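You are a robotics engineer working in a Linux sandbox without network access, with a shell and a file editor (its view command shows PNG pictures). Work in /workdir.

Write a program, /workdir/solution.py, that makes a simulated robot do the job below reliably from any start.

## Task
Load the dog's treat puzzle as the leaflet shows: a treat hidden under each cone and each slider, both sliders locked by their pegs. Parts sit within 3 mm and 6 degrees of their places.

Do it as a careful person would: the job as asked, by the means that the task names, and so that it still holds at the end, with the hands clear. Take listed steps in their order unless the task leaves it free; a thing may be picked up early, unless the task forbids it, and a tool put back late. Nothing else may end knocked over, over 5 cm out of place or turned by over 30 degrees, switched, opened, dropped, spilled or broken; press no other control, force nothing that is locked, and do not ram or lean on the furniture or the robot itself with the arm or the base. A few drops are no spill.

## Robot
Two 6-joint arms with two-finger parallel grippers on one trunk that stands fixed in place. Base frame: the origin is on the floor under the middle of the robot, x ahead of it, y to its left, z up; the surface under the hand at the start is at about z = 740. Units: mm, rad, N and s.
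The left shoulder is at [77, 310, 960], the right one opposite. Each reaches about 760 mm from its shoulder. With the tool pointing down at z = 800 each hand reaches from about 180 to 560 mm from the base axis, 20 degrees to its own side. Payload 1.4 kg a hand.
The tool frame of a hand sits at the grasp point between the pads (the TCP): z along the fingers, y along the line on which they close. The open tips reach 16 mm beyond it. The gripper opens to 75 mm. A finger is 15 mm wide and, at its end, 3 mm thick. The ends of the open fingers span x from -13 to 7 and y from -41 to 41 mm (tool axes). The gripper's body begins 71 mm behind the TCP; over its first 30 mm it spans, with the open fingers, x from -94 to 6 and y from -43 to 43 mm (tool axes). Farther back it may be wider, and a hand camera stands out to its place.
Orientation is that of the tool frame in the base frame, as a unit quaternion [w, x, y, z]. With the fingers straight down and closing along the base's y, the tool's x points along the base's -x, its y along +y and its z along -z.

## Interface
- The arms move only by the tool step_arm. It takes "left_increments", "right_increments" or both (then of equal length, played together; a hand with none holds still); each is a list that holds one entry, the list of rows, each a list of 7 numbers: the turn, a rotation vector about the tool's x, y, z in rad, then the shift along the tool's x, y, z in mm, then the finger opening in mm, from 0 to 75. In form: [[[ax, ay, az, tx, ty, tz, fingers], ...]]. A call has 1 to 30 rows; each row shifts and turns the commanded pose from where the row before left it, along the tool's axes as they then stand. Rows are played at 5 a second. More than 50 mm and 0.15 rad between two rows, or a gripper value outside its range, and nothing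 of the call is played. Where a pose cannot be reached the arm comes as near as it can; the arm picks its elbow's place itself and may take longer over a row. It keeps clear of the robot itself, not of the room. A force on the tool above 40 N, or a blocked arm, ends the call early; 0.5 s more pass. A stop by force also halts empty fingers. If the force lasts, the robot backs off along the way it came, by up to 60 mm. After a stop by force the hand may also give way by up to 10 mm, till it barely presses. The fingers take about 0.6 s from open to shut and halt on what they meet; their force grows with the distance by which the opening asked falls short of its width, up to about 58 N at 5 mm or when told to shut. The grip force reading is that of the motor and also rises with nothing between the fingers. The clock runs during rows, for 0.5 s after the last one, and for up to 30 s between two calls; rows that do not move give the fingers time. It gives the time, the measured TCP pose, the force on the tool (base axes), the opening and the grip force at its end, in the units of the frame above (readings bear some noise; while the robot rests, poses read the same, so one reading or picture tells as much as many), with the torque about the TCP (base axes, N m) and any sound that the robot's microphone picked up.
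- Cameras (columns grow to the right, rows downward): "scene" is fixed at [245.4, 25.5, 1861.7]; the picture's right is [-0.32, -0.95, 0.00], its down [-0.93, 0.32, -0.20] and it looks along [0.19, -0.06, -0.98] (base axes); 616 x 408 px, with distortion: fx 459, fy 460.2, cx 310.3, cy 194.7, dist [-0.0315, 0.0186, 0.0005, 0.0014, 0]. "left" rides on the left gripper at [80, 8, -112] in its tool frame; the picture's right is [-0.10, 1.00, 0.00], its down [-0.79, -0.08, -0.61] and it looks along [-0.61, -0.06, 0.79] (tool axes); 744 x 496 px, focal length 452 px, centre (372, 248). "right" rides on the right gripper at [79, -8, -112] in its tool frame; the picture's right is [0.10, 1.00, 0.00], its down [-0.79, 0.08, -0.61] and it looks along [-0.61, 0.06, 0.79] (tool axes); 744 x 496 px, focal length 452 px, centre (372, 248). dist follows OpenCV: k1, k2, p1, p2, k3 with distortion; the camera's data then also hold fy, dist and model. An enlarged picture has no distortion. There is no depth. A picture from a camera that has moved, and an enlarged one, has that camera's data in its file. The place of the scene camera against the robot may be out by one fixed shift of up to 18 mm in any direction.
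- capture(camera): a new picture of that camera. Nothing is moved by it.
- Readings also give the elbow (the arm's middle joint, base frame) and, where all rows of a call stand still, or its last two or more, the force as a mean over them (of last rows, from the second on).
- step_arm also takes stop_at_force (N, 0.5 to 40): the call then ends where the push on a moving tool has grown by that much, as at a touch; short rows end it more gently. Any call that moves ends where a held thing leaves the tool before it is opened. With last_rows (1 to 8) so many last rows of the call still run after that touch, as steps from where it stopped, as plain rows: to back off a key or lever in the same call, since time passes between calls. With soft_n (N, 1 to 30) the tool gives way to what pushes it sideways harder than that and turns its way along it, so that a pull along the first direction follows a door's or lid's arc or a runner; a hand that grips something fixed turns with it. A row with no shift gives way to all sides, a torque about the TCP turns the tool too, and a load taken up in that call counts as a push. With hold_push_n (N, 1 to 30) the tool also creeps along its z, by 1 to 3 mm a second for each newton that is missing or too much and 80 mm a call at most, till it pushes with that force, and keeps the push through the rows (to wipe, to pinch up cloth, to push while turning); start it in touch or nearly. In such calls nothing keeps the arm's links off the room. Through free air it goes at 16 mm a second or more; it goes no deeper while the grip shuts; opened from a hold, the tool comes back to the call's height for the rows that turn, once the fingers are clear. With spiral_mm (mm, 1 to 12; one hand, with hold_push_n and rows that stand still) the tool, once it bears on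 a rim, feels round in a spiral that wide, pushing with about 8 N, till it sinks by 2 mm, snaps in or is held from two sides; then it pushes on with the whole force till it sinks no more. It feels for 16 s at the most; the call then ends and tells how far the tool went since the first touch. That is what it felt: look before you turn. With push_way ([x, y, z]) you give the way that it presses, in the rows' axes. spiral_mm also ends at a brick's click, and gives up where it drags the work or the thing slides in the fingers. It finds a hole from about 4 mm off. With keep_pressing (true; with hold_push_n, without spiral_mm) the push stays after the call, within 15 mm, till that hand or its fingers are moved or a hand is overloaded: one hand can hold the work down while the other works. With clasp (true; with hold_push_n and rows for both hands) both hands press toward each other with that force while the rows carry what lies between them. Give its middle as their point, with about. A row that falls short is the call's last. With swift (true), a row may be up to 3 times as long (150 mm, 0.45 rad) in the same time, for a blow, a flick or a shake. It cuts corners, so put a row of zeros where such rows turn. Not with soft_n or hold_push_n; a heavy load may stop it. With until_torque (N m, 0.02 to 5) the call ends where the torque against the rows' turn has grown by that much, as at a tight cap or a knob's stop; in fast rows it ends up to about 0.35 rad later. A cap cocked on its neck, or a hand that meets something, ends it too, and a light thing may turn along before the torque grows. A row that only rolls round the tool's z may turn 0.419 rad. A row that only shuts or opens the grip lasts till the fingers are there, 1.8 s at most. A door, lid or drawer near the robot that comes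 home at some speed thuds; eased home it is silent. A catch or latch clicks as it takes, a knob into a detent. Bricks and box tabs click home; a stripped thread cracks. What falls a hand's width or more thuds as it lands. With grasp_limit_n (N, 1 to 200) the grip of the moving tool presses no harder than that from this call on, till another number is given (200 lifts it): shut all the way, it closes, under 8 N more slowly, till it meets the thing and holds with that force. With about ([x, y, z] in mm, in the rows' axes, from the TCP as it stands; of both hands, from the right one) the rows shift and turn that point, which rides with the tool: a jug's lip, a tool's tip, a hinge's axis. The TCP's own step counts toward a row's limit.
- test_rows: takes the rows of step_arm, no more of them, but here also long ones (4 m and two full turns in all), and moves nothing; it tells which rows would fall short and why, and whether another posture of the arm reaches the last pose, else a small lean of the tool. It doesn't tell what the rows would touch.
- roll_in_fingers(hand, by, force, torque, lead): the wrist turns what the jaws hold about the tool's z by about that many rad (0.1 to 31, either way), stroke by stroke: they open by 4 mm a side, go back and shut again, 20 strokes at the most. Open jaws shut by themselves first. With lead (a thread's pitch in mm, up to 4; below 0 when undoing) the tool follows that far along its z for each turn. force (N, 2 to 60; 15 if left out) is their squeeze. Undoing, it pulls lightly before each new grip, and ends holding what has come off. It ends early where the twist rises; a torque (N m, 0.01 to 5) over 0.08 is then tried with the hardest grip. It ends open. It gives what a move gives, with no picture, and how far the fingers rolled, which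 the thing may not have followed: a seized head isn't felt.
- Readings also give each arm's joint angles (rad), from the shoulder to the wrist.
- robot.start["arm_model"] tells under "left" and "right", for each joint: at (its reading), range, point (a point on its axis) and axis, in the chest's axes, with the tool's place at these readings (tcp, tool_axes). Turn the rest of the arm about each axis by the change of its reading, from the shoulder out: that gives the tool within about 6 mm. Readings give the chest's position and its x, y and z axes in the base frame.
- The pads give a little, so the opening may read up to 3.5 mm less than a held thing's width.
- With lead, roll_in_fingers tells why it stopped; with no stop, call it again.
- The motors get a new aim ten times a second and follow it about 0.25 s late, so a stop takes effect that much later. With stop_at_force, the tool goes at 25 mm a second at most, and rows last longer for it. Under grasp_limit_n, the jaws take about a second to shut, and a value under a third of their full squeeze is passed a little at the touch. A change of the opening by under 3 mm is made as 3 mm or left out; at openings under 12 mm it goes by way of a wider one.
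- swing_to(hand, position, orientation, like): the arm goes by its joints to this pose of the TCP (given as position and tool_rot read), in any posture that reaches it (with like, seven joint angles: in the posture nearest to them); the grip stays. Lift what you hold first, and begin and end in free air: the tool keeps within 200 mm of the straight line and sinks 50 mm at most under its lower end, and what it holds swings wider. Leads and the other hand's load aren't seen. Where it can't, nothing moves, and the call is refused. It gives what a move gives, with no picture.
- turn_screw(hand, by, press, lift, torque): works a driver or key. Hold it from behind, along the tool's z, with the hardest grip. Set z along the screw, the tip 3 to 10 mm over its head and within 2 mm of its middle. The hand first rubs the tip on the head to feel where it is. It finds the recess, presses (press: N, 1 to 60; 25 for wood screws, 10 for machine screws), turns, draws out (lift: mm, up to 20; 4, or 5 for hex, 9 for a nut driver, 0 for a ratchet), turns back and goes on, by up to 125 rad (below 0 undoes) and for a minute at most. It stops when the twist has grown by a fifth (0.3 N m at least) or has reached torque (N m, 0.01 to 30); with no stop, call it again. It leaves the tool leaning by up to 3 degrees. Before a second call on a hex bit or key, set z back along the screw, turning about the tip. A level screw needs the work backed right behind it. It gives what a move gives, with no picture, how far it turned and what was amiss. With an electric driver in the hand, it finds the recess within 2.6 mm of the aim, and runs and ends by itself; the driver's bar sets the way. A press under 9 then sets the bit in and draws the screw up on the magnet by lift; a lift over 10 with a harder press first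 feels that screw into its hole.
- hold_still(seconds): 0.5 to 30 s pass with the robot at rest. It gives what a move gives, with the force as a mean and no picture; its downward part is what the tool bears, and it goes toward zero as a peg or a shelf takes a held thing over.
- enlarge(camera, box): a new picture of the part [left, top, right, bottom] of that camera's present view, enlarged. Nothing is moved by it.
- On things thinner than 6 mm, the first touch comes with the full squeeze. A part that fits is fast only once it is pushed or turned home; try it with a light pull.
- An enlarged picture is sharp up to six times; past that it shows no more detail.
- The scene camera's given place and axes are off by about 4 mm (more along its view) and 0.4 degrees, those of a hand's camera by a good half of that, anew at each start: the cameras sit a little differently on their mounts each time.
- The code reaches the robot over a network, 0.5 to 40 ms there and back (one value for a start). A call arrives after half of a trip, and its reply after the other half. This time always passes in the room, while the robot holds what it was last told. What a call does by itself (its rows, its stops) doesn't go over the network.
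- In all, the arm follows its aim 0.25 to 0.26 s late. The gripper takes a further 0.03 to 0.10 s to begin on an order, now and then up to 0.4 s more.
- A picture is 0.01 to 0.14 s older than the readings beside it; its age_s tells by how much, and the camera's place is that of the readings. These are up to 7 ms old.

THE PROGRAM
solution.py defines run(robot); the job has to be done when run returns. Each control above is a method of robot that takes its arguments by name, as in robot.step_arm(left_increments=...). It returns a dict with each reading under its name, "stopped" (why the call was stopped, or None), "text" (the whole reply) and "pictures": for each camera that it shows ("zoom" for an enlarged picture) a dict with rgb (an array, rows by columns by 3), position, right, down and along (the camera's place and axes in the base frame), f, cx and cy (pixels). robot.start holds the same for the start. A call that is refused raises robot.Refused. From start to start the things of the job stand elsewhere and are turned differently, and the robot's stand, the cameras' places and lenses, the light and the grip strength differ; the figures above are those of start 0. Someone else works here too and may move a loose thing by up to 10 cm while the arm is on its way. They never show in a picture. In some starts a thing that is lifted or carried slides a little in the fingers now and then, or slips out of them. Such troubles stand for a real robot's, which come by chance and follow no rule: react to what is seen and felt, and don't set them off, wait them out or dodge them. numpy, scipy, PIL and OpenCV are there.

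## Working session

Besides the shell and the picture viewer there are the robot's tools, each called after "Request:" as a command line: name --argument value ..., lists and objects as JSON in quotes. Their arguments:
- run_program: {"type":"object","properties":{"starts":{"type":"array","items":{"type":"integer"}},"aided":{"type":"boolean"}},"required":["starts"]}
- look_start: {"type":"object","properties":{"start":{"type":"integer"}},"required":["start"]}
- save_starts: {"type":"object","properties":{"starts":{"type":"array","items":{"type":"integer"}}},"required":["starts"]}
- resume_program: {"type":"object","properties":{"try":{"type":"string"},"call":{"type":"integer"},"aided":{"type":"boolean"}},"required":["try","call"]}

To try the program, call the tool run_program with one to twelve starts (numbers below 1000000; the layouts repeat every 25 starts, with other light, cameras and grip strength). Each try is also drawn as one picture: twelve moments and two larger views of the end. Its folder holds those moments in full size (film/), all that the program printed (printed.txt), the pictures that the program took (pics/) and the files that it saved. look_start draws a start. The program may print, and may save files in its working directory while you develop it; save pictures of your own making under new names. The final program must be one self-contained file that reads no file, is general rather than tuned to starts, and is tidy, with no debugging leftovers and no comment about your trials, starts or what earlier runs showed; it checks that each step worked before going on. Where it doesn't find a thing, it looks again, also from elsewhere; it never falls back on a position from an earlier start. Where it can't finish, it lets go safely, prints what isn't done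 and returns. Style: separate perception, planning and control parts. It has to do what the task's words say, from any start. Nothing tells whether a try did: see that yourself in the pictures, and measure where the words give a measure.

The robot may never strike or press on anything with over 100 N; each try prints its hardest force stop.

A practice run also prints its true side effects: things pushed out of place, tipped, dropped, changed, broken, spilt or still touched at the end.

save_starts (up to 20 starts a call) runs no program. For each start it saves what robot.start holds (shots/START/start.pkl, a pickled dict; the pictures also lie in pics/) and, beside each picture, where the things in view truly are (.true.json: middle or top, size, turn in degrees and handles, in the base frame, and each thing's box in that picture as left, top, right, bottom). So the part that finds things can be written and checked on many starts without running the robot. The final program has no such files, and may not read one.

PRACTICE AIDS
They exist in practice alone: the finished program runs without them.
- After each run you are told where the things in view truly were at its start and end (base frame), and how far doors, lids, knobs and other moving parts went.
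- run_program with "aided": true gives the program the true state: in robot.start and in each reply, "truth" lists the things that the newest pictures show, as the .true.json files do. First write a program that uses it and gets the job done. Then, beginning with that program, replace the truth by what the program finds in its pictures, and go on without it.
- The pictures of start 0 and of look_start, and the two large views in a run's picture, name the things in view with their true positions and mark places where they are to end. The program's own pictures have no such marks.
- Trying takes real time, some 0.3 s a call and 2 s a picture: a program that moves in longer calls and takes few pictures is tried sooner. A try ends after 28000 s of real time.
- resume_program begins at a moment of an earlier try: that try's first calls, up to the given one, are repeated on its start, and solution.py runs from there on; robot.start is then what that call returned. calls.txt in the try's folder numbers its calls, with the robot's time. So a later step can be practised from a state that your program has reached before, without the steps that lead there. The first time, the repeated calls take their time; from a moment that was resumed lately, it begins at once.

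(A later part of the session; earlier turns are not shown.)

```bash
cd /workdir/dev; wc -l src/*.py; ls /workdir/runs | tail -30; cat src/00_head.py src/10_geometry.py src/20_models.py
```

```text
   29 src/00_head.py
   97 src/10_geometry.py
  272 src/20_models.py
  374 src/30_perception.py
  141 src/32_scene.py
   51 src/35_calibration.py
  318 src/40_planning.py
  106 src/50_arm.py
  283 src/60_skills.py
  173 src/70_job.py
 1844 total
019_start0
020_start0
021_start0
022_start0
023_start0
024_start0
025_start0
026_start0
026_start1
026_start2
027_start2
028_start2
029_start1
029_start2
029_start3
029_start4
029_start5
029_start6
030_start10
030_start11
030_start2
030_start25
030_start26
030_start3
030_start30
030_start4
030_start6
030_start7
030_start8
030_start9
"""Loads the treat puzzle in the leaflet's order: treats, sliders, pegs, cones.

The file has five parts: geometry, models, perception, planning and control.
Lengths are in mm, angles in rad, and poses are 4 x 4 matrices.
"""
import copy
import itertools
from collections import Counter
from contextlib import suppress
from dataclasses import dataclass
from functools import partial

import cv2
import numpy as np
from scipy.optimize import least_squares, linear_sum_assignment
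from scipy.spatial import ConvexHull
from scipy.spatial.transform import Rotation

TABLE = 740.0
WORK_LOW, WORK_HIGH = np.array([130.0, -720.0]), np.array([820.0, 430.0])
SIDE = {"left": 1, "right": -1}
X, Y, Z = 0, 1, 2
UP = np.array([0.0, 0.0, 1.0])


class Setback(Exception):
    """A step did not go as planned; the scene has to be looked at again."""


# ---------------------------------------------------------------- geometry

def turned(axis, angle):
    angle = np.asarray(angle, float)
    i, j = (axis + 1) % 3, (axis + 2) % 3
    pose = np.zeros(angle.shape + (4, 4))
    pose[..., axis, axis] = pose[..., 3, 3] = 1
    pose[..., i, i] = pose[..., j, j] = np.cos(angle)
    pose[..., j, i], pose[..., i, j] = np.sin(angle), -np.sin(angle)
    return pose


def moved(x, y, z):
    shift = np.stack(np.broadcast_arrays(x, y, z), -1)
    pose = np.tile(np.eye(4), shift.shape[:-1] + (1, 1))
    pose[..., :3, 3] = shift
    return pose


def raised(pose, height):
    return moved(0, 0, height) @ pose


def nudged(pose, change):
    """The pose turned about its own origin and shifted, both in world axes."""
    result = pose.copy()
    result[:3, :3] = Rotation.from_rotvec(change[:3]).as_matrix() @ pose[:3, :3]
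    result[:3, 3] += change[3:]
    return result


def change_between(start, goal):
    turn = Rotation.from_matrix(goal[:3, :3] @ start[:3, :3].T).as_rotvec()
    return np.concatenate([turn, goal[:3, 3] - start[:3, 3]])


def straight(start, goal, count=12):
    change = change_between(start, goal)
    return np.array([nudged(start, change * share) for share in np.linspace(0, 1, count)])


def apply(pose, points):
    return np.asarray(points, float) @ np.swapaxes(pose[..., :3, :3], -1, -2) + pose[..., None, :3, 3]


def inverse(pose):
    return np.linalg.inv(pose)


def length(vectors):
    return np.linalg.norm(vectors, axis=-1)


def unit(vectors):
    return vectors / (length(vectors)[..., None] + 1e-12)


def wrapped(angle, period=2 * np.pi):
    return (angle + period / 2) % period - period / 2


def heading(pose):
    return np.arctan2(pose[..., 1, 0] - pose[..., 0, 1], pose[..., 0, 0] + pose[..., 1, 1])


def bearing(tool):
    """The level direction in which a tool faces, square to its closing line."""
    return np.arctan2(-tool[..., 0, 1], tool[..., 1, 1])


def lean(pose):
    return np.arccos(np.clip(pose[..., 2, 2], -1, 1))


def on_table(x, y, yaw):
    return moved(x, y, TABLE) @ turned(Z, yaw)


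def pointing(yaw, tilt):
    """Tool orientation with a level closing line and the fingers tilted from straight down towards yaw."""
    return turned(Z, yaw) @ turned(Y, np.pi - np.asarray(tilt))


def circle(radius, height, count):
    angle = np.arange(count) * 2 * np.pi / count
    return np.stack([radius * np.cos(angle), radius * np.sin(angle), np.full(count, height)], 1)


def along(start, end, spacing):
    count = max(1, round(length(np.subtract(end, start)) / spacing))
    return np.asarray(start) + np.outer((np.arange(count) + 0.5) / count, np.subtract(end, start))


def grid(*axes):
    return np.array(list(itertools.product(*axes)), float)


# ---------------------------------------------------------------- models: the robot

UPPER_ARM, FOREARM, ELBOW_KINK = 264.0, np.hypot(60, 245), np.arctan2(60, 245)
JOINT_LOW = np.array([-2.5, -1.5, ELBOW_KINK, -1.53, -1.53, -2.06])
JOINT_HIGH = np.array([2.5, 2.0, 3.0, 1.53, 1.53, 2.06])
TIP = 16.0
WIDE_OPEN = 75.0
CAMERA = moved(80, 0, -112) @ turned(Y, -0.657)


def shoulder(hand):
    return np.array([60.0, 300.0 * SIDE[hand], 960.0])


def link_poses(hand, q):
    """Poses of the shoulder, the elbow, the wrist and the tool."""
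    q = np.moveaxis(q, -1, 0)
    upper = moved(*shoulder(hand)) @ turned(Z, q[0]) @ moved(20, 0, 0) @ turned(Y, q[1])
    elbow = upper @ moved(0, 0, UPPER_ARM) @ turned(Y, q[2])
    wrist = elbow @ moved(-60, 0, 245) @ turned(Y, q[3])
    tool = wrist @ moved(0, 0, 74) @ turned(X, q[4]) @ turned(Z, q[5]) @ moved(44, 0, 166.3)
    return upper, elbow, wrist, tool


def tool_pose(hand, q):
    return link_poses(hand, q)[-1]


def joint_angles(hand, tool):
    """Inverse kinematics; a pose beyond reach comes out with a straight elbow."""
    wrist = (tool @ moved(-44, 0, -166.3))[..., :3, 3] - shoulder(hand)
    swing = np.arctan2(wrist[..., 1], wrist[..., 0])
    rest = turned(Z, -swing) @ tool
    pitch = np.arctan2(rest[..., 0, 2], rest[..., 2, 2]) % (2 * np.pi)
    out = length(wrist[..., :2]) - 20 - 74 * np.sin(pitch)
    up = wrist[..., 2] - 74 * np.cos(pitch)
    bend = np.arccos(np.clip((out ** 2 + up ** 2 - UPPER_ARM ** 2 - FOREARM ** 2) / (2 * UPPER_ARM * FOREARM), -1, 1))
    lift = np.arctan2(out, up) - np.arctan2(FOREARM * np.sin(bend), UPPER_ARM + FOREARM * np.cos(bend))
    elbow = bend + ELBOW_KINK
    return np.stack([swing, lift, elbow, pitch - lift - elbow, -np.arcsin(np.clip(rest[..., 1, 2], -1, 1)),
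                     np.arctan2(rest[..., 1, 0], rest[..., 1, 1])], -1)


def finger_corners(opening, side, depth):
    """Corners of one finger's cross-section at this depth behind its tip, in the tool frame."""
    thickness = np.interp(depth, (0, 16, 71), (3, 5, 22))
    return grid([-6.5 - 0.9 * depth, 5.5 + 0.03 * depth], side * (opening / 2 + np.array([0, thickness])), [TIP - depth])


def finger_points(opening, depths):
    sections = [finger_corners(opening, side, depth) for side in (1, -1) for depth in depths]
    return np.vstack(sections + [(section[:2] + section[2:]) / 2 for section in sections])


def body_points(hand, opening):
    """Points on the fingers' roots, the gripper's body and the camera, in the tool frame."""
    body = grid([-94, -45, 8], [-45, -15, 15, 45], [-58, -100])
    camera = grid([0], np.array([-11, 11]) + 8 * SIDE[hand], [0])
    outline = [(101.5, 0, -123), (89, 0, -107), (73, 0, -120), (50, 0, -116), (25, 0, -116)]
    motor = grid([-75, -13], [-25, 25], [-140, -190])
    return np.vstack([finger_points(opening, (27, 40, 55, 71)), body, motor] + [camera + spot for spot in outline])


def in_sight(points):
    """Which of these points, given in the tool frame, the hand's camera sees past the open fingers."""
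    up, side, ahead = np.moveaxis(apply(inverse(CAMERA), points), -1, 0)
    past_fingers = (up > 0.12 * ahead) | (np.abs(side) < 0.2 * ahead) & (up > -0.3 * ahead)
    return (np.abs(side) < 0.75 * ahead) & (up < 0.5 * ahead) & past_fingers


def arm_pieces(hand, q):
    """Convex pieces that hold the whole arm, with a margin."""
    upper, elbow, wrist, tool = link_poses(hand, q)
    ball = 62 * unit(grid(*[(-1, 0, 1)] * 3))
    joints = [upper[:3, 3], elbow[:3, 3], apply(elbow, [(-60, 0, 0)])[0], wrist[:3, 3], apply(tool, [(-44, 0, -150)])[0]]
    gripper = apply(tool, np.vstack([body_points(hand, WIDE_OPEN), tip_points(WIDE_OPEN)]))
    return [np.vstack([a + ball, b + ball]) for a, b in zip(joints, joints[1:])] + [np.vstack(gripper[:, None] + ball / 5)]


def tip_points(opening):
    return finger_points(opening, (0, 4, 8, 12, 17))


# ---------------------------------------------------------------- models: the puzzle

class Round:
    """A solid of revolution, given by its (radius, height) profile from the bottom up."""

    def __init__(self, *profile):
        self.radius, self.height = np.array(profile, float).T
        self.steps = [(a, b) for a, b in zip(profile, profile[1:]) if b[1] > a[1]]
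        self.pieces = [np.vstack([circle(*a, 24), circle(*b, 24)]) for a, b in self.steps]

    def distance(self, points):
        """Roughly how far the points lie outside; below zero inside."""
        out, up = length(points[..., :2]), points[..., 2]
        return np.min([np.maximum(out - np.interp(up, (z0, z1), (r0, r1)), np.maximum(z0 - up, up - z1))
                       for (r0, z0), (r1, z1) in self.steps], 0)

    def edges(self, eye):
        rings = [circle(r, z, 48) for r, z in zip(self.radius, self.height)]
        points, ways = rings, [np.cross(UP, ring) for ring in rings]
        for (r0, z0), (r1, z1) in self.steps:
            cosine = (r0 + (r1 - r0) / (z1 - z0) * (eye[2] - z0)) / (length(eye[:2]) + 1e-9)
            if abs(cosine) < 1 and z1 - z0 > 3:
                for angle in np.arctan2(eye[1], eye[0]) + np.array([-1, 1]) * np.arccos(cosine):
                    start, end = apply(turned(Z, angle), [(r0, 0, z0), (r1, 0, z1)])
                    points.append(along(start, end, 2))
                    ways.append(np.tile(end - start, (len(points[-1]), 1)))
        return np.vstack(points), unit(np.vstack(ways))


class Block:
    """A convex solid, given by its corners and by the pairs of points between which its edges run."""

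    def __init__(self, corners, lines=(), spacing=2.0):
        self.pieces = [np.asarray(corners, float)]
        self.faces = np.unique(ConvexHull(corners).equations.round(5), axis=0)
        samples = [(point, end - start) for start, end in lines for point in along(start, end, spacing)]
        self.points, self.ways = np.reshape(samples, (-1, 2, 3)).swapaxes(0, 1)

    def distance(self, points):
        return np.max(points @ self.faces[:, :3].T + self.faces[:, 3], -1)

    def edges(self, eye):
        return self.points, unit(self.ways)


def plate(half_length, half_width, clip, thickness):
    outline = [(half_length, half_width - clip), (half_length - clip, half_width)]
    outline += [(-x, y) for x, y in outline[::-1]]
    outline += [(x, -y) for x, y in outline[::-1]]
    layers = [np.array([(x, y, z) for x, y in outline]) for z in (0, thickness)]
    return Block(np.vstack(layers), [line for layer in layers for line in zip(layer, np.roll(layer, 1, 0))])


class Shape:
    """A part made of solids, with its origin in the middle of its foot.

    It is gripped where it is `width` wide, with the fingertips no lower than `tip_height` above its foot.
    """

    def __init__(self, name, width, tip_height, *solids):
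        self.name, self.width, self.tip_height, self.solids = name, width, tip_height, solids
        self.pieces = [piece for solid in solids for piece in solid.pieces]
        self.corners = np.vstack(self.pieces)
        self.height = self.corners[:, 2].max()
        self.radius = length(self.corners[:, :2]).max()

    def distance(self, points):
        return np.min([solid.distance(points) for solid in self.solids], 0)

    def edges(self, eye):
        """Points and directions of the edges that show from the eye."""
        points, ways = (np.vstack(column) for column in zip(*(solid.edges(eye) for solid in self.solids)))
        rays = points[:, None] + unit(eye - points)[:, None] * np.geomspace(0.5, 60, 16)[:, None]
        shown = self.distance(rays).min(1) > -0.02
        return points[shown], ways[shown]


TREAT = Shape("treat", 28, 4.0, Round((12.4, 0), (13.9, 2), (13.9, 10), (12.4, 12), (5.5, 12)))
SLIDER = Shape("slider", 22, 14.5, plate(27.9, 21.7, 3, 6), Round((11, 6), (11, 30), (8, 33)))
PEG = Shape("peg", 28, 32.0, Round((9, 0), (11, 2), (11, 30), (13.95, 33), (13.95, 47), (10, 51)))
CONE = Shape("cone", 26, 29.5, Round((22, 0), (23.9, 2), (23.9, 16), (13, 28), (13, 44), (9, 48)))
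SHAPES = (TREAT, SLIDER, PEG, CONE)


@dataclass(eq=False)
class Thing:
    shape: Shape
    pose: np.ndarray


class Board:
    """The puzzle board: x runs along its channels, and z = 0 is its underside."""
    HALF_LENGTH, HALF_WIDTH, TOP, LIP, SEAT, FLOOR = 160.0, 100.0, 33.0, 29.0, 22.0, 8.3
    CHANNEL_Y, CHANNEL_END, LIP_END, ENTRY_HALF, LIP_HALF = 50.0, 19.8, 100.1, 22.68, 17.62
    WELL_X, WELL_RADIUS, PEG_X, PEG_RADIUS = 48.0, 17.25, 90.0, 11.34
    POCKET_X, POCKET_Y, POCKET_RADIUS = 95.0, -50.0, 24.25

    def __init__(self):
        self.outline = np.array([(x * self.HALF_LENGTH, y * self.HALF_WIDTH, self.TOP)
                                 for x, y in ((1, 1), (-1, 1), (-1, -1), (1, -1))])
        self.block = Block(np.vstack([self.outline, self.outline * (1, 1, 0)]))
        groups = list(self._lines()) + list(self._rims())
        self.points, self.outward = (np.vstack([group[i] for group in groups]) for i in (0, 1))
        self.outer = np.concatenate([np.full(len(group[0]), group[2]) for group in groups])

    def _lines(self):
        top, middle, end = self.TOP, self.CHANNEL_Y, self.HALF_LENGTH
        entry, lip = self.ENTRY_HALF, self.LIP_HALF
        lines = [((end, -99, top), (end, middle - entry - 1, top), (1, 0), True),
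                 ((end, middle + entry + 1, top), (end, 99, top), (1, 0), True),
                 ((end, middle - entry + 2, self.SEAT), (end, middle + entry - 2, self.SEAT), (1, 0), True),
                 ((self.CHANNEL_END, middle - lip + 1, top), (self.CHANNEL_END, middle + lip - 1, top), (1, 0), False)]
        for s in (1, -1):
            lines += [((0, s * self.HALF_WIDTH, top), (end - 1, s * self.HALF_WIDTH, top), (0, s), True),
                      ((self.LIP_END + 1, middle + s * entry, top), (end - 1, middle + s * entry, top), (0, -s), False),
                      ((self.CHANNEL_END + 1, middle + s * lip, top), (self.LIP_END - 1, middle + s * lip, top),
                       (0, -s), False),
                      ((self.LIP_END, middle + s * (lip + 1), top), (self.LIP_END, middle + s * (entry - 1), top),
                       (1, 0), False)]
        for (start, stop, outward, outer), mirror in itertools.product(lines, ([1, 1, 1], [-1, 1, 1])):
            points = along(start, stop, 5 if outer else 3.5)
            yield points * mirror, np.tile((*outward, 0.0), (len(points), 1)) * mirror, outer

    def _rims(self):
        rims = [(s * self.POCKET_X, self.POCKET_Y, z, r) for s in (-1, 0, 1)
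                for z, r in ((self.TOP, self.POCKET_RADIUS), (self.SEAT, self.WELL_RADIUS))]
        rims += [(s * x, self.CHANNEL_Y, self.SEAT, r) for s in (-1, 1)
                 for x, r in ((self.WELL_X, self.WELL_RADIUS), (self.PEG_X, self.PEG_RADIUS))]
        for x, y, z, radius in rims:
            rim = circle(radius, 0, round(1.8 * radius))
            yield rim + (x, y, z), -unit(rim), False

    def surface(self, points, margin=0.0):
        """Height of the board under these points, with its walls moved out by the margin."""
        x, y = np.abs(points[..., 0]), points[..., 1]
        across = np.abs(y - self.CHANNEL_Y)
        pocket = np.hypot(np.minimum(x, np.abs(x - self.POCKET_X)), y - self.POCKET_Y) + margin
        channel = (x > self.CHANNEL_END + margin) & (
            across + margin < np.where(x > self.LIP_END + margin, self.ENTRY_HALF, self.LIP_HALF))
        hole = ((pocket < self.WELL_RADIUS) | (np.hypot(x - self.WELL_X, across) + margin < self.WELL_RADIUS)
                | (np.hypot(x - self.PEG_X, across) + margin < self.PEG_RADIUS))
        beside = (x > self.HALF_LENGTH + margin) | (np.abs(y) > self.HALF_WIDTH + margin)
        return np.select([beside, hole, channel | (pocket < self.POCKET_RADIUS)], [0, self.FLOOR, self.SEAT], self.TOP)

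    def shown(self, points, eye):
        """Which of these points the board itself does not hide from the eye."""
        points = points + 0.6 * UP
        reach = np.clip((self.TOP - points[:, 2]) / np.maximum(eye[2] - points[:, 2], 1e-3), 0, 1)
        rays = points[:, None] + (eye - points)[:, None] * np.outer(reach, np.linspace(0, 1, 12))[..., None]
        return np.all(self.surface(rays) < rays[..., 2], 1)


BOARD = Board()
PLATFORM = Block(grid([-150, 168], [-435, 435], [800, 858]))
LEAFLET = Block([(x, y, z) for x, z in ((-2, 0), (136, 272), (195, 0)) for y in (-212, 212)])
LEAFLET_MARKS = {"cone": [(-87, 42), (-127, 42), (-167, 42), (63, 74), (30, 65), (-3, 57), (112, 124)],
                 "slider": [(-107, 85), (-148, 85)], "wood": [(-107, 60), (-147, 60), (-70, 30), (-185, 30)]}
LEAFLET_LEAN = np.radians(26.8)


@dataclass(eq=False)
class Slot:
    """A part's place on the board: where it is lowered past the rim, and where it ends."""
    name: str
    shape: Shape
    entry: np.ndarray
    home: np.ndarray
    rim: float
    cover: "Slot" = None


def puzzle_slots():
    def drop_in(name, shape, x, y, floor, rim, cover=None):
        return Slot(name, shape, moved(x, y, floor), moved(x, y, floor), rim, cover)

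    b, slots = BOARD, []
    for number, s in enumerate((-1, 1), 1):
        slider = Slot(f"slider {number}", SLIDER, *(moved(s * x, b.CHANNEL_Y, b.SEAT) for x in (134, b.WELL_X)), b.TOP)
        slots += [drop_in(f"treat under {slider.name}", TREAT, s * b.WELL_X, b.CHANNEL_Y, b.FLOOR, b.TOP, slider),
                  slider, drop_in(f"peg behind {slider.name}", PEG, s * b.PEG_X, b.CHANNEL_Y, b.FLOOR, b.SEAT)]
    for number, s in enumerate((-1, 0, 1), 1):
        cone = drop_in(f"cone {number}", CONE, s * b.POCKET_X, b.POCKET_Y, b.SEAT, b.TOP)
        slots += [drop_in(f"treat under {cone.name}", TREAT, s * b.POCKET_X, b.POCKET_Y, b.FLOOR, b.TOP, cone), cone]
    return slots


SLOTS = puzzle_slots()
```

```bash
cd /workdir/dev; cat src/30_perception.py src/32_scene.py
```

```text
# ---------------------------------------------------------------- perception: pictures

COLOURS = {"cone": (-20, 20, 0.3), "treat": (20, 48, 0.25), "wood": (46, 70, 0.17),
           "peg": (68, 95, 0.4), "slider": (-150, -100, 0.25)}


def camera_pose(picture):
    left, _, right = np.linalg.svd(np.stack([picture["right"], picture["down"], picture["along"]], 1))
    pose = moved(*picture["position"])
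    pose[:3, :3] = left @ right
    return pose


def grown(mask, pixels):
    return cv2.dilate(mask.astype(np.uint8), cv2.getStructuringElement(cv2.MORPH_ELLIPSE, (2 * pixels + 1,) * 2)) > 0


def opened(mask, pixels):
    return grown(~grown(~mask, pixels), pixels)


def blobs(mask, least):
    count, labels, stats, _ = cv2.connectedComponentsWithStats(mask.astype(np.uint8))
    return [labels == index for index in range(1, count) if stats[index, cv2.CC_STAT_AREA] >= least]


class Lens:
    """A pinhole camera at a pose in the world."""

    def __init__(self, picture, pose):
        self.pose, self.focal = pose, float(picture["f"])
        self.centre = np.array([picture["cx"], picture["cy"]]) - 0.5
        self.size = np.array(picture["rgb"].shape[1::-1])

    @property
    def eye(self):
        return self.pose[:3, 3]

    def local(self, points):
        return (points - self.eye) @ self.pose[:3, :3]

    def pixels(self, points):
        local = self.local(points)
        return local[..., :2] / np.maximum(local[..., 2:], 5) * self.focal + self.centre

    def rays(self, pixels):
        flat = (np.asarray(pixels, float) - self.centre) / self.focal
        return np.concatenate([flat, np.ones_like(flat[..., :1])], -1) @ self.pose[:3, :3].T

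    def at_height(self, pixels, height):
        rays = self.rays(pixels)
        return self.eye + rays * ((height - self.eye[2]) / np.minimum(rays[..., 2:], -1e-3))

    def lookup(self, image, pixels, outside):
        column, row = np.moveaxis(np.rint(np.clip(pixels, -9, 9999)).astype(int), -1, 0)
        inside = (column >= 2) & (column < self.size[0] - 2) & (row >= 2) & (row < self.size[1] - 2)
        return np.where(inside, image[row * inside, column * inside], outside)

    def silhouette(self, pieces, pose):
        """Mask of the convex pieces when they stand at this pose."""
        mask = np.zeros(self.size[::-1], np.uint8)
        for piece in pieces:
            corners = np.clip(self.pixels(apply(pose, piece)), -4000, 4000)
            cv2.fillConvexPoly(mask, cv2.convexHull(np.rint(corners * 8).astype(np.int32)), 1, shift=3)
        return mask > 0


class View(Lens):
    """A white-balanced picture with its colour classes and a mask of what is covered."""

    def __init__(self, picture, pose, white):
        super().__init__(picture, pose)
        balanced = (picture["rgb"].astype(np.float32) + 3) * np.float32(white.mean() / white)
        self.image = cv2.GaussianBlur(balanced, (0, 0), 0.9)
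        red, green, blue = np.moveaxis(np.log(cv2.GaussianBlur(balanced, (0, 0), 1.2)), -1, 0)
        self.light = (red + green + blue) / 3
        self.warmth = red - blue
        self.saturation = np.hypot(red - green, green - blue)
        hue = np.degrees(np.arctan2(green - blue, red - green))
        self.colour = {name: (hue > low) & (hue < high) & (self.saturation > least)
                       for name, (low, high, least) in COLOURS.items()}
        glare = (picture["rgb"][..., 0] > 242) & (hue > 46) & (hue < 105) & (np.abs(self.saturation - 0.32) < 0.22)
        self.colour["wood"] |= glare
        self.colour["peg"] &= ~glare
        self.covered = np.zeros(hue.shape, bool)
        self.board = None

    def shows(self, points):
        """Which of these points are not hidden by the board, if its pose in this view is known."""
        if self.board is None:
            return np.ones(len(points), bool)
        to_board = inverse(self.board)
        return BOARD.shown(apply(to_board, points), apply(to_board, [self.eye])[0])

    def profiles(self, pixels, normals, reach):
        """Colours along short lines across the edges, at half-pixel steps."""
        steps = np.arange(-reach - 4, reach + 4.01, 0.5)
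        lines = (pixels[:, None] + normals[:, None] * steps[:, None]).astype(np.float32)
        if not len(lines):
            return lines, np.zeros(lines.shape[:2] + (3,))
        colours = cv2.remap(self.image, lines[..., 0], lines[..., 1], cv2.INTER_CUBIC, borderMode=cv2.BORDER_REPLICATE)
        return lines, colours


def table_white(picture, pose):
    """The colour of the bare table in this picture, or None if too little of it shows."""
    lens = Lens(picture, pose)
    pixels = grid(range(4, lens.size[0], 8), range(4, lens.size[1], 8)).astype(int)
    colours = cv2.blur(picture["rgb"], (5, 5))[pixels[:, 1], pixels[:, 0]] + 3.0
    spots = lens.at_height(pixels, TABLE)[:, :2]
    grey = np.abs(np.log(colours / colours.mean(1, keepdims=True))).max(1) < 0.16
    usable = grey & in_work_area(spots) & (colours.min(1) > 85) & (colours.max(1) < 250)
    if usable.sum() < 200:
        return None
    colours = colours[usable]
    white = np.median(colours[colours.mean(1) >= np.median(colours.mean(1))], 0)
    return white / white.mean()


# ---------------------------------------------------------------- perception: fitting edges

@dataclass
class Fit:
    pose: np.ndarray
    matched: int
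    expected: int
    score: float

    @property
    def share(self):
        return self.matched / max(self.expected, 1)


def edge_normals(view, points, ways):
    pixels = view.pixels(points)
    tangent = unit(view.pixels(points + 0.1 * ways) - pixels)
    return pixels, np.stack([-tangent[:, 1], tangent[:, 0]], 1)


def strongest_peak(strength, allowed, reach, least):
    """Offset of the best peak on each profile, to a fraction of a pixel, and its strength (0 where there is none)."""
    offsets = np.linspace(-reach, reach, strength.shape[1])
    peak = np.zeros_like(allowed)
    peak[:, 1:-1] = (strength[:, 1:-1] >= strength[:, :-2]) & (strength[:, 1:-1] > strength[:, 2:])
    score = (allowed & peak & (strength > least)) * np.minimum(strength, 5 * least)
    score = score * np.exp(-0.5 * (offsets / (0.8 * reach)) ** 2)
    row, best = np.arange(len(score)), np.clip(score.argmax(1), 1, len(offsets) - 2)
    before, top, after = (strength[row, best + step] for step in (-1, 0, 1))
    offset = offsets[best] + 0.25 * (before - after) / np.minimum(before - 2 * top + after, -1e-6)
    return np.where(score[row, best] > 0, offset, 0), np.where(score[row, best] > 0, top, 0)


def stiffness_of(doubt, yaw=0.0):
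    """Inverse covariance for standard deviations of turns and shifts along level axes at this yaw."""
    axes = np.kron(np.eye(2), turned(Z, yaw)[:3, :3])
    return axes @ np.diag(np.asarray(doubt, float) ** -2) @ axes.T


def fit_edges(view, guess, match, reaches, stiffness, start=None):
    """Moves a pose until its edges lie on those of the picture.

    match(view, pose, reach) gives the edge points, their normals in the picture, the offsets found and their
    weights; stiffness is the inverse covariance of the guess, for turns and shifts in world axes.
    """
    pose = guess if start is None else start
    for reach in reaches:
        points, normals, offsets, weights = match(view, pose, reach)
        local = view.local(points)
        slope = np.column_stack([normals, -np.sum(normals * local[:, :2], 1) / local[:, 2]]) / local[:, 2:]
        slope = view.focal * slope @ view.pose[:3, :3].T
        jacobian = np.hstack([np.cross(points - pose[:3, 3], slope), slope])
        drift, change = change_between(guess, pose), np.zeros(6)
        for _ in range(4):
            trust = weights / (1 + ((offsets - jacobian @ change) / (0.25 * reach)) ** 2) ** 2 * (2 / reach) ** 2
            information = jacobian.T @ (jacobian * trust[:, None]) + stiffness
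            change = np.linalg.solve(information, jacobian.T @ (trust * offsets) - stiffness @ drift)
        pose = nudged(pose, change)
    misses = np.abs(offsets - jacobian @ change) / (0.5 * reach)
    return Fit(pose, int(np.sum((weights > 0) & (misses < 1))), len(misses), weights @ np.exp(-0.5 * misses ** 2))


def best_of(fits):
    return max(fits, key=lambda fit: fit.score)


def board_edges(view, pose):
    """The board's edges that should show: points, pixels, normals towards the lower side, and which are outer."""
    shown = BOARD.shown(BOARD.points, apply(inverse(pose), [view.eye])[0])
    points, outward = apply(pose, BOARD.points[shown]), BOARD.outward[shown] @ pose[:3, :3].T
    pixels, normals = edge_normals(view, points, np.cross(pose[:3, 2], outward))
    normals *= np.sign(np.sum(normals * (view.pixels(points + 0.2 * outward) - pixels), 1))[:, None]
    return points, pixels, normals, BOARD.outer[shown]


def off_board(view):
    """Where the picture shows a finger or a part, so that it tells nothing about the board."""
    parts = np.any([view.colour[name] for name in ("cone", "treat", "peg", "slider")], 0)
    return grown(opened(parts, 2) | view.covered, 4)


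def match_board(view, pose, reach, blocked):
    points, pixels, normals, outer = board_edges(view, pose)
    keep = ~view.lookup(blocked, pixels, True) & (view.local(points)[:, 2] > 20)
    points, pixels, normals, outer = points[keep], pixels[keep], normals[keep], outer[keep, None]
    lines, colours = view.profiles(pixels, normals, reach)
    light, warmth = colours.mean(2), colours[..., 0] - colours[..., 2]
    level = (light[:, 3:-13] + light[:, 13:-3]) / 2 + 8
    darker, paler = ((values[:, 6:-10] - values[:, 10:-6]) / level for values in (light, warmth))
    wood = view.lookup(view.colour["wood"], lines, False)
    allowed = ~view.lookup(blocked, lines[:, 8:-8], True) & wood[:, 3:-13] & (outer | wood[:, 13:-3])
    strength = np.where(outer, np.maximum(paler, darker * (paler > 0)), darker)
    offsets, found = strongest_peak(strength, allowed, reach, 0.035)
    return points, normals, offsets, (found > 0) * 1.0


def fit_board(view, guess, doubt, reaches=(12, 8, 6, 4, 3, 2, 2)):
    return fit_edges(view, guess, partial(match_board, blocked=off_board(view)), reaches, stiffness_of(doubt))


def search_board(view, guess):
    """A rough pose of the board for a hand camera that may point several degrees off."""
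    usable, blocked = grown(view.colour["wood"], 2), off_board(view)
    distances = []
    for channel in (view.light, view.warmth):
        across, down = (cv2.Sobel(channel, cv2.CV_32F, *order) / -8 for order in ((1, 0), (0, 1)))
        strong, way = (np.hypot(across, down) > 0.022) & usable & ~blocked, np.arctan2(down, across)
        for sector in range(12):
            edges = strong & (np.cos(way - sector * np.pi / 6) > 0.9)
            distances.append(cv2.distanceTransform((~edges).astype(np.uint8), cv2.DIST_L2, 3))
    distances = np.array(distances)
    points, pixels, normals, outer = board_edges(view, guess)
    near = np.flatnonzero(np.all((pixels > -60) & (pixels < view.size + 60), 1))[::3]
    layer = np.rint(np.arctan2(normals[near, 1], normals[near, 0]) / (np.pi / 6)).astype(int) % 12 + 12 * outer[near]
    random, scale = np.random.default_rng(0), np.array([0.05, 0.05, 0.04, 11, 11, 9])
    changes = random.normal(size=(4000, 6)) * scale
    for tolerance in (16, 12, 9, 7, 5, 4):
        turns = Rotation.from_rotvec(changes[:, :3]).as_matrix()
        seen = view.pixels(np.einsum("hij,nj->hni", turns, points[near] - view.eye) + view.eye + changes[:, None, 3:])
        column, row = np.moveaxis(np.clip(np.rint(seen).astype(int), 0, view.size - 1), -1, 0)
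        score = np.where(view.lookup(blocked, seen, True), 0.3,
                         np.exp(-0.5 * (distances[layer, row, column] / tolerance) ** 2)).sum(1)
        best = changes[np.argsort(-score)[:40]]
        first, second, third = best[random.integers(0, 40, (3, 900))]
        changes = np.vstack([best, first + (second - third) / 2 + random.normal(size=(900, 6)) * scale * 0.03])
    return nudged(moved(*view.eye), best[0]) @ moved(*-view.eye) @ guess


def part_edges(view, shape, pose):
    """A part's edges that should show: points, pixels, normals (outwards on the outline), and which are outline."""
    points, ways = shape.edges(apply(inverse(pose), [view.eye])[0])
    points = apply(pose, points)
    pixels, normals = edge_normals(view, points, ways @ pose[:3, :3].T)
    mask = view.silhouette(shape.pieces, pose)
    ahead, behind = (view.lookup(mask, pixels + step * normals, True) for step in (2.5, -2.5))
    normals[ahead & ~behind] *= -1
    keep = ~view.lookup(view.covered, pixels, True) & view.shows(points)
    return points[keep], pixels[keep], normals[keep], (ahead != behind)[keep]


def match_outline(view, pose, reach, shape, mask):
    points, pixels, normals, outline = part_edges(view, shape, pose)
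    points, pixels, normals = points[outline], pixels[outline], normals[outline]
    lines, _ = view.profiles(pixels, normals, reach)
    inside, free = view.lookup(mask, lines, False) * 1.0, ~view.lookup(view.covered, lines, True)
    strength = sum(inside[:, 8 - k:-8 - k] - inside[:, 8 + k:-8 + k] for k in (1, 3, 5, 7)) / 4
    offsets, found = strongest_peak(strength, free[:, :-16] & free[:, 16:], reach, 0.5)
    return points, normals, offsets, (found > 0) * 1.0


def match_creases(view, pose, reach, shape):
    points, pixels, normals, _ = part_edges(view, shape, pose)
    lines, colours = view.profiles(pixels, normals, reach)
    free = ~view.lookup(view.covered, lines, True)
    level = (colours[:, 3:-13] + colours[:, 13:-3]).mean(2) / 2 + 8
    strength = length(colours[:, 6:-10] - colours[:, 10:-6]) / level
    offsets, found = strongest_peak(strength, free[:, 4:-12] & free[:, 12:-4], reach, 0.04)
    return points, normals, offsets, np.minimum(found / 0.12, 1) ** 2


def part_mask(view, shape):
    mask = view.colour[shape.name]
    if shape is TREAT:
        top = opened(mask, 1)
        mask = mask | (view.colour["cone"] & (view.saturation < 0.7) & grown(top, int(view.focal / 25)))
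    return opened(mask, 1) & ~view.covered


def fit_creases(view, shape, guess, stiffness, start):
    return fit_edges(view, guess, partial(match_creases, shape=shape), (6, 4, 3, 3, 3), stiffness, start)


def fit_part(view, shape, guess, stiffness, loyalty=1.0):
    """Fits a part by its outline, then by its creases at several distances; loyalty favours the guess."""
    scale = view.focal / view.local(guess[:3, 3])[2]
    reaches = [round(max(scale * mm, 5)) for mm in (8, 5, 3, 1.5, 1)]
    rough = fit_edges(view, guess, partial(match_outline, shape=shape, mask=part_mask(view, shape)), reaches, stiffness)
    refine = partial(fit_creases, view, shape, guess, stiffness)
    nearer = unit(view.eye - apply(guess, [shape.height / 2 * UP])[0])
    kept = refine(guess)
    best = best_of([kept] + [refine(moved(*nearer * mm) @ rough.pose) for mm in (0, 1.5, 3, 4.5)])
    best = best_of([best] + [refine(moved(*nearer * mm) @ best.pose) for mm in (-2, -1, 1, 2)])
    return best if best.score > loyalty * kept.score else kept


def fit_seated(view, slot, near):
    """Fits the part that sits level in a slot; a slider is sought in its channel about the pose `near`."""
    shape, home = slot.shape, slot.home[:3, 3]
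    if shape is SLIDER:
        places = np.unique(np.maximum(abs(near[0, 3]) + np.arange(-9, 10, 1.5), abs(home[0])))
        places = moved(np.sign(home[0]) * places, *home[1:]) @ turned(Z, np.pi * (near[0, 0] < 0))
    else:
        places = moved(*np.vstack([circle(0, 0, 1), circle(1.6, 0, 6), circle(3.2, 0, 12)]).T) @ slot.home
    stiffness = stiffness_of([0.003, 0.003, 0.02, 3, 0.7 if shape is SLIDER else 3, 0.15], heading(view.board))
    scale = view.focal / view.local(apply(view.board, [home]))[0, 2]
    reaches = [round(max(scale * mm, 3)) for mm in (1.5, 1, 0.6, 0.3, 0, 0)]
    return best_of(fit_edges(view, view.board @ place, partial(match_creases, shape=shape), reaches, stiffness)
                   for place in places)


def slide_onto(view, shape, guess, reach):
    """The guess shifted across the line of sight onto the part's colour, and the share of it that is hit."""
    scale = view.focal / view.local(guess[:3, 3])[2]
    template, mask, margin = view.silhouette(shape.pieces, guess), part_mask(view, shape), int(reach * scale)
    left, top, width, height = cv2.boundingRect(template.astype(np.uint8))
    if width * height < 50:
        return guess, 0.0
    worth = np.pad(np.where(mask, 1, np.where(view.covered, 0, -0.5)).astype(np.float32), margin)
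    score = cv2.matchTemplate(worth[top:top + height + 2 * margin, left:left + width + 2 * margin],
                              template[top:top + height, left:left + width].astype(np.float32), cv2.TM_CCORR)
    shift = (np.array(cv2.minMaxLoc(score)[3]) - margin) / scale
    pose = moved(*view.pose[:3, :2] @ shift) @ guess
    outline = view.silhouette(shape.pieces, pose)
    return pose, (outline & mask).sum() / max((outline & ~view.covered).sum(), 0.4 * outline.sum(), 1)


def coverage(view, shape, pose, shown=True):
    """How much of what the board lets show of a part (or of what it should hide) has the part's colour."""
    inner = apply(pose, shape.corners * (0.7, 0.7, 0.9))
    pixels = view.pixels(inner[view.shows(inner) == shown])
    pixels = pixels[~view.lookup(view.covered, pixels, True)]
    return view.lookup(part_mask(view, shape), pixels, False).mean() if len(pixels) > 12 else 0.0


def fingertip_shift(view, tool, opening):
    """How far the camera sits from its given place, in the tool frame; None if the tips do not stand out."""
    tips = apply(tool, [(5.5, side * opening / 2, TIP) for side in (1, -1)])
    pixels, reach = view.pixels(tips), view.focal / 22
    across = unit(pixels[0] - pixels[1])
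    rows, columns = np.mgrid[:view.size[1], :view.size[0]]
    found = []
    for pixel, side in zip(pixels, (1, -1)):
        near = np.hypot(columns - pixel[0], rows - pixel[1]) < reach
        dark, bright = np.percentile(view.light[near], (4, 70))
        finger = opened(view.light < np.log((np.exp(dark) + np.exp(bright)) / 2), 1) & near
        if bright - dark < 0.45 or not 0.02 < finger.sum() / near.sum() < 0.55 or len(blobs(finger, 1)) > 1:
            return None
        spots = np.column_stack([columns[finger], rows[finger]])
        found.append(spots[np.argsort(spots @ (np.array([across[1], -across[0]]) * np.sign(across[0])
                                               - 0.7 * side * across))[-3:]].mean(0))
    squares = [np.eye(3) - np.outer(ray, ray) for ray in unit(view.rays(found))]
    eye = np.linalg.solve(sum(squares), sum(square @ tip for square, tip in zip(squares, tips)))
    miss = max(length(square @ (tip - eye)) for square, tip in zip(squares, tips))
    return (eye - view.eye) @ tool[:3, :3] if miss < 0.5 and length(eye - view.eye) < 12 else None


def enlarged(robot, camera, lens, points):
    pixels = np.clip(lens.pixels(points), 0, lens.size)
    low, high = pixels.min(0), pixels.max(0)
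    half = lens.size / 2 * np.clip(np.max((high - low) / lens.size), 1 / 6, 1)
    middle = np.clip((low + high) / 2, half, lens.size - half)
    box = [int(round(value)) for value in (*(middle - half), *(middle + half))]
    return robot.enlarge(camera=camera, box=box)["pictures"]["zoom"]


# ---------------------------------------------------------------- perception: finding things

def in_work_area(points):
    return np.all((points[..., :2] > WORK_LOW) & (points[..., :2] < WORK_HIGH), -1)


def mosaic(tiles):
    """Joins enlarged pictures of one camera into a single picture."""
    focal = max(tile["f"] for tile in tiles)
    spans = np.array([(np.array([(0, 0), tile["rgb"].shape[1::-1]]) - (tile["cx"], tile["cy"])) * focal / tile["f"]
                      for tile in tiles])
    low, high = spans[:, 0].min(0), spans[:, 1].max(0)
    canvas = np.zeros((*np.ceil(high - low).astype(int)[::-1], 3), np.uint8)
    for tile, span in zip(tiles, spans):
        scale = focal / tile["f"]
        shift = span[0] - low + (scale - 1) / 2
        cv2.warpAffine(tile["rgb"], np.array([[scale, 0, shift[0]], [0, scale, shift[1]]]), canvas.shape[1::-1],
                       canvas, cv2.INTER_LINEAR, cv2.BORDER_TRANSPARENT)
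    return dict(tiles[0], rgb=canvas, f=focal, cx=-low[0], cy=-low[1])


def find_leaflet(view):
    """Pose of the middle of the leaflet's front edge, from the coloured marks printed on it."""
    x, y, yaw = grid(np.arange(540, 860, 5), np.arange(-400, 250, 5), np.radians(np.arange(-21, 22, 3))).T
    poses = on_table(x, y, yaw)
    hits = sum(view.lookup(view.colour[name], view.pixels(apply(
        poses @ turned(Y, LEAFLET_LEAN), [(0, *mark) for mark in marks])), False).sum(1)
        for name, marks in LEAFLET_MARKS.items())
    best = hits == hits.max()
    return on_table(*(np.median(values[best]) for values in (x, y, yaw))) if hits.max() >= 9 else None


def best_silhouette(view, pieces, blob, rests):
    """Of these resting poses, the one that covers a blob best when slid over it, and the share of it that is hit."""
    rows, columns = np.nonzero(blob)
    centre, middle = np.array([columns.mean(), rows.mean()]), np.vstack(pieces).mean(0, keepdims=True)
    window = copy.copy(view)
    corners = apply(rests[0], np.vstack(pieces))
    spot = view.at_height(centre, corners[:, 2].mean())
    half = int(1.3 * length(corners - corners.mean(0)).max() * view.focal / max(view.local(spot)[2], 80)) + 2
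    window.centre, window.size = view.centre - centre + half, np.array([2 * half + 1] * 2)
    low, high = np.array([columns.min(), rows.min()]), np.array([columns.max(), rows.max()])
    worth = np.pad(np.where(blob, 1, np.where(view.covered, 0, -1)).astype(np.float32), half)
    worth = worth[low[1]:high[1] + 2 * half + 1, low[0]:high[0] + 2 * half + 1]
    results = []
    for rest in rests:
        anchor = apply(rest, middle)[0]
        template = window.silhouette(pieces, moved(*view.at_height(centre, anchor[2]) - anchor) @ rest)
        _, score, _, place = cv2.minMaxLoc(cv2.matchTemplate(worth, template.astype(np.float32), cv2.TM_CCORR))
        score *= 1 if lean(rest) < 0.1 else 0.9
        results.append((score, moved(*view.at_height(low + place, anchor[2]) - anchor) @ rest))
    pose = max(results, key=lambda result: result[0])[1]
    outline = view.silhouette(pieces, pose)
    return pose, (outline & blob).sum() / max((outline & ~view.covered).sum(), 0.5 * outline.sum(), 1)


def find_board(view, doubt):
    """The board's fit anywhere in the work area, or None."""
    pixels = np.stack(np.meshgrid(*map(np.arange, view.size)), -1)
    wood = opened(view.colour["wood"] & ~view.covered & in_work_area(view.at_height(pixels, TABLE)), 2)
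    fits = []
    for blob in sorted(blobs(wood, 3000), key=np.sum)[-2:]:
        pose, share = best_silhouette(view, BOARD.block.pieces, blob, on_table(0, 0, np.radians(np.arange(0, 180, 3))))
        if share > 0.35:
            fits += [fit_board(view, pose @ turned(Z, flip), doubt) for flip in (0, np.pi)]
    best = max(fits, key=lambda fit: fit.matched, default=None)
    return best if best and best.matched > 200 and best.share > 0.45 else None


def resting_poses(shape, height):
    """The ways in which a part can rest on a level surface at this height."""
    upright = turned(Z, np.radians(np.arange(0, 180, 6)) if shape is SLIDER else [0.0])
    return list(raised(upright, height))


def locate(view, shape, blob):
    """The pose of the part that shows as this blob, on the table or else on the board, and how well it covers it."""
    lenient = copy.copy(view)
    others = np.any([view.colour[other.name] for other in SHAPES if other is not shape], 0)
    lenient.covered = view.covered | (view.silhouette(BOARD.block.pieces, view.board) | opened(others, 2)) & ~blob
    pose, share = best_silhouette(lenient, shape.pieces, blob, resting_poses(shape, TABLE))
    if coverage(view, shape, pose, shown=False) < 0.6:
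        return pose, share
    for level in (BOARD.TOP, BOARD.SEAT):
        pose, share = best_silhouette(view, shape.pieces, blob, resting_poses(shape, TABLE + level))
        if BOARD.surface(apply(inverse(view.board) @ pose, circle(shape.width / 2 - 3, 0, 8))).max() >= level:
            break
    return pose, share


def find_things(view, shape):
    """All parts of a shape that show in the work area."""
    things = []
    bare = (view.saturation < 0.2) & (view.light > np.percentile(view.light, 90) - 0.9)
    queue = blobs(part_mask(view, shape), 40)
    while queue:
        blob = queue.pop()
        spot = view.at_height(np.argwhere(blob).mean(0)[::-1], TABLE + shape.height / 2)
        size = 2 * shape.radius * shape.height * (view.focal / view.local(spot)[2]) ** 2
        if not in_work_area(spot) or not 0.3 * size < blob.sum() < 8 * size:
            continue
        pose, share = locate(view, shape, blob)
        outline = grown(view.silhouette(shape.pieces, pose), 2)
        ring = grown(outline, 4) & ~outline & ~view.covered
        if share > 0.62 and ring.any() and (bare | view.colour["wood"])[ring].mean() > 0.4:
            things.append(Thing(shape, pose))
            queue += blobs(blob & ~outline, 40)
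    return things


def find_in_slot(view, slot):
    """The pose on the board of the part that sits in a slot, or None if there is none."""
    places = straight(slot.home, slot.entry, 19 if slot.shape is SLIDER else 1)
    shares = [coverage(view, slot.shape, view.board @ place) for place in places]
    if max(shares) < 0.4:
        return None
    fit = fit_seated(view, slot, places[np.argmax(shares)])
    return inverse(view.board) @ fit.pose if fit.share > 0.5 and coverage(view, slot.shape, fit.pose) > 0.6 else None


class SceneCamera:
    """The fixed camera, whose frame (set to the table's height) serves as the world frame."""

    def __init__(self, robot):
        self.robot, self.picture = robot, robot.start["pictures"]["scene"]
        self.pose = camera_pose(self.picture)
        white = table_white(self.picture, self.pose)
        self.white = np.ones(3) if white is None else white

    def look(self, points):
        """A view that holds these points, put together from four enlarged pictures."""
        lens = Lens(self.picture, self.pose)
        corners = np.clip(lens.pixels(points), 0, lens.size)
        middle, span = (corners.min(0) + corners.max(0)) / 2, np.ptp(corners, axis=0)
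        size = lens.size * max(np.max(span / lens.size) * 0.55, 1 / 6)
        origins = np.clip(middle - size / 2 + grid((-1, 1), (-1, 1)) * np.maximum(span - size, 0) / 2, 0, lens.size - size)
        tiles = [self.robot.enlarge(camera="scene", box=[int(value) for value in (*origin, *(origin + size))])
                 for origin in np.unique(origins, axis=0)]
        return View(mosaic([tile["pictures"]["zoom"] for tile in tiles]), self.pose, self.white)
```

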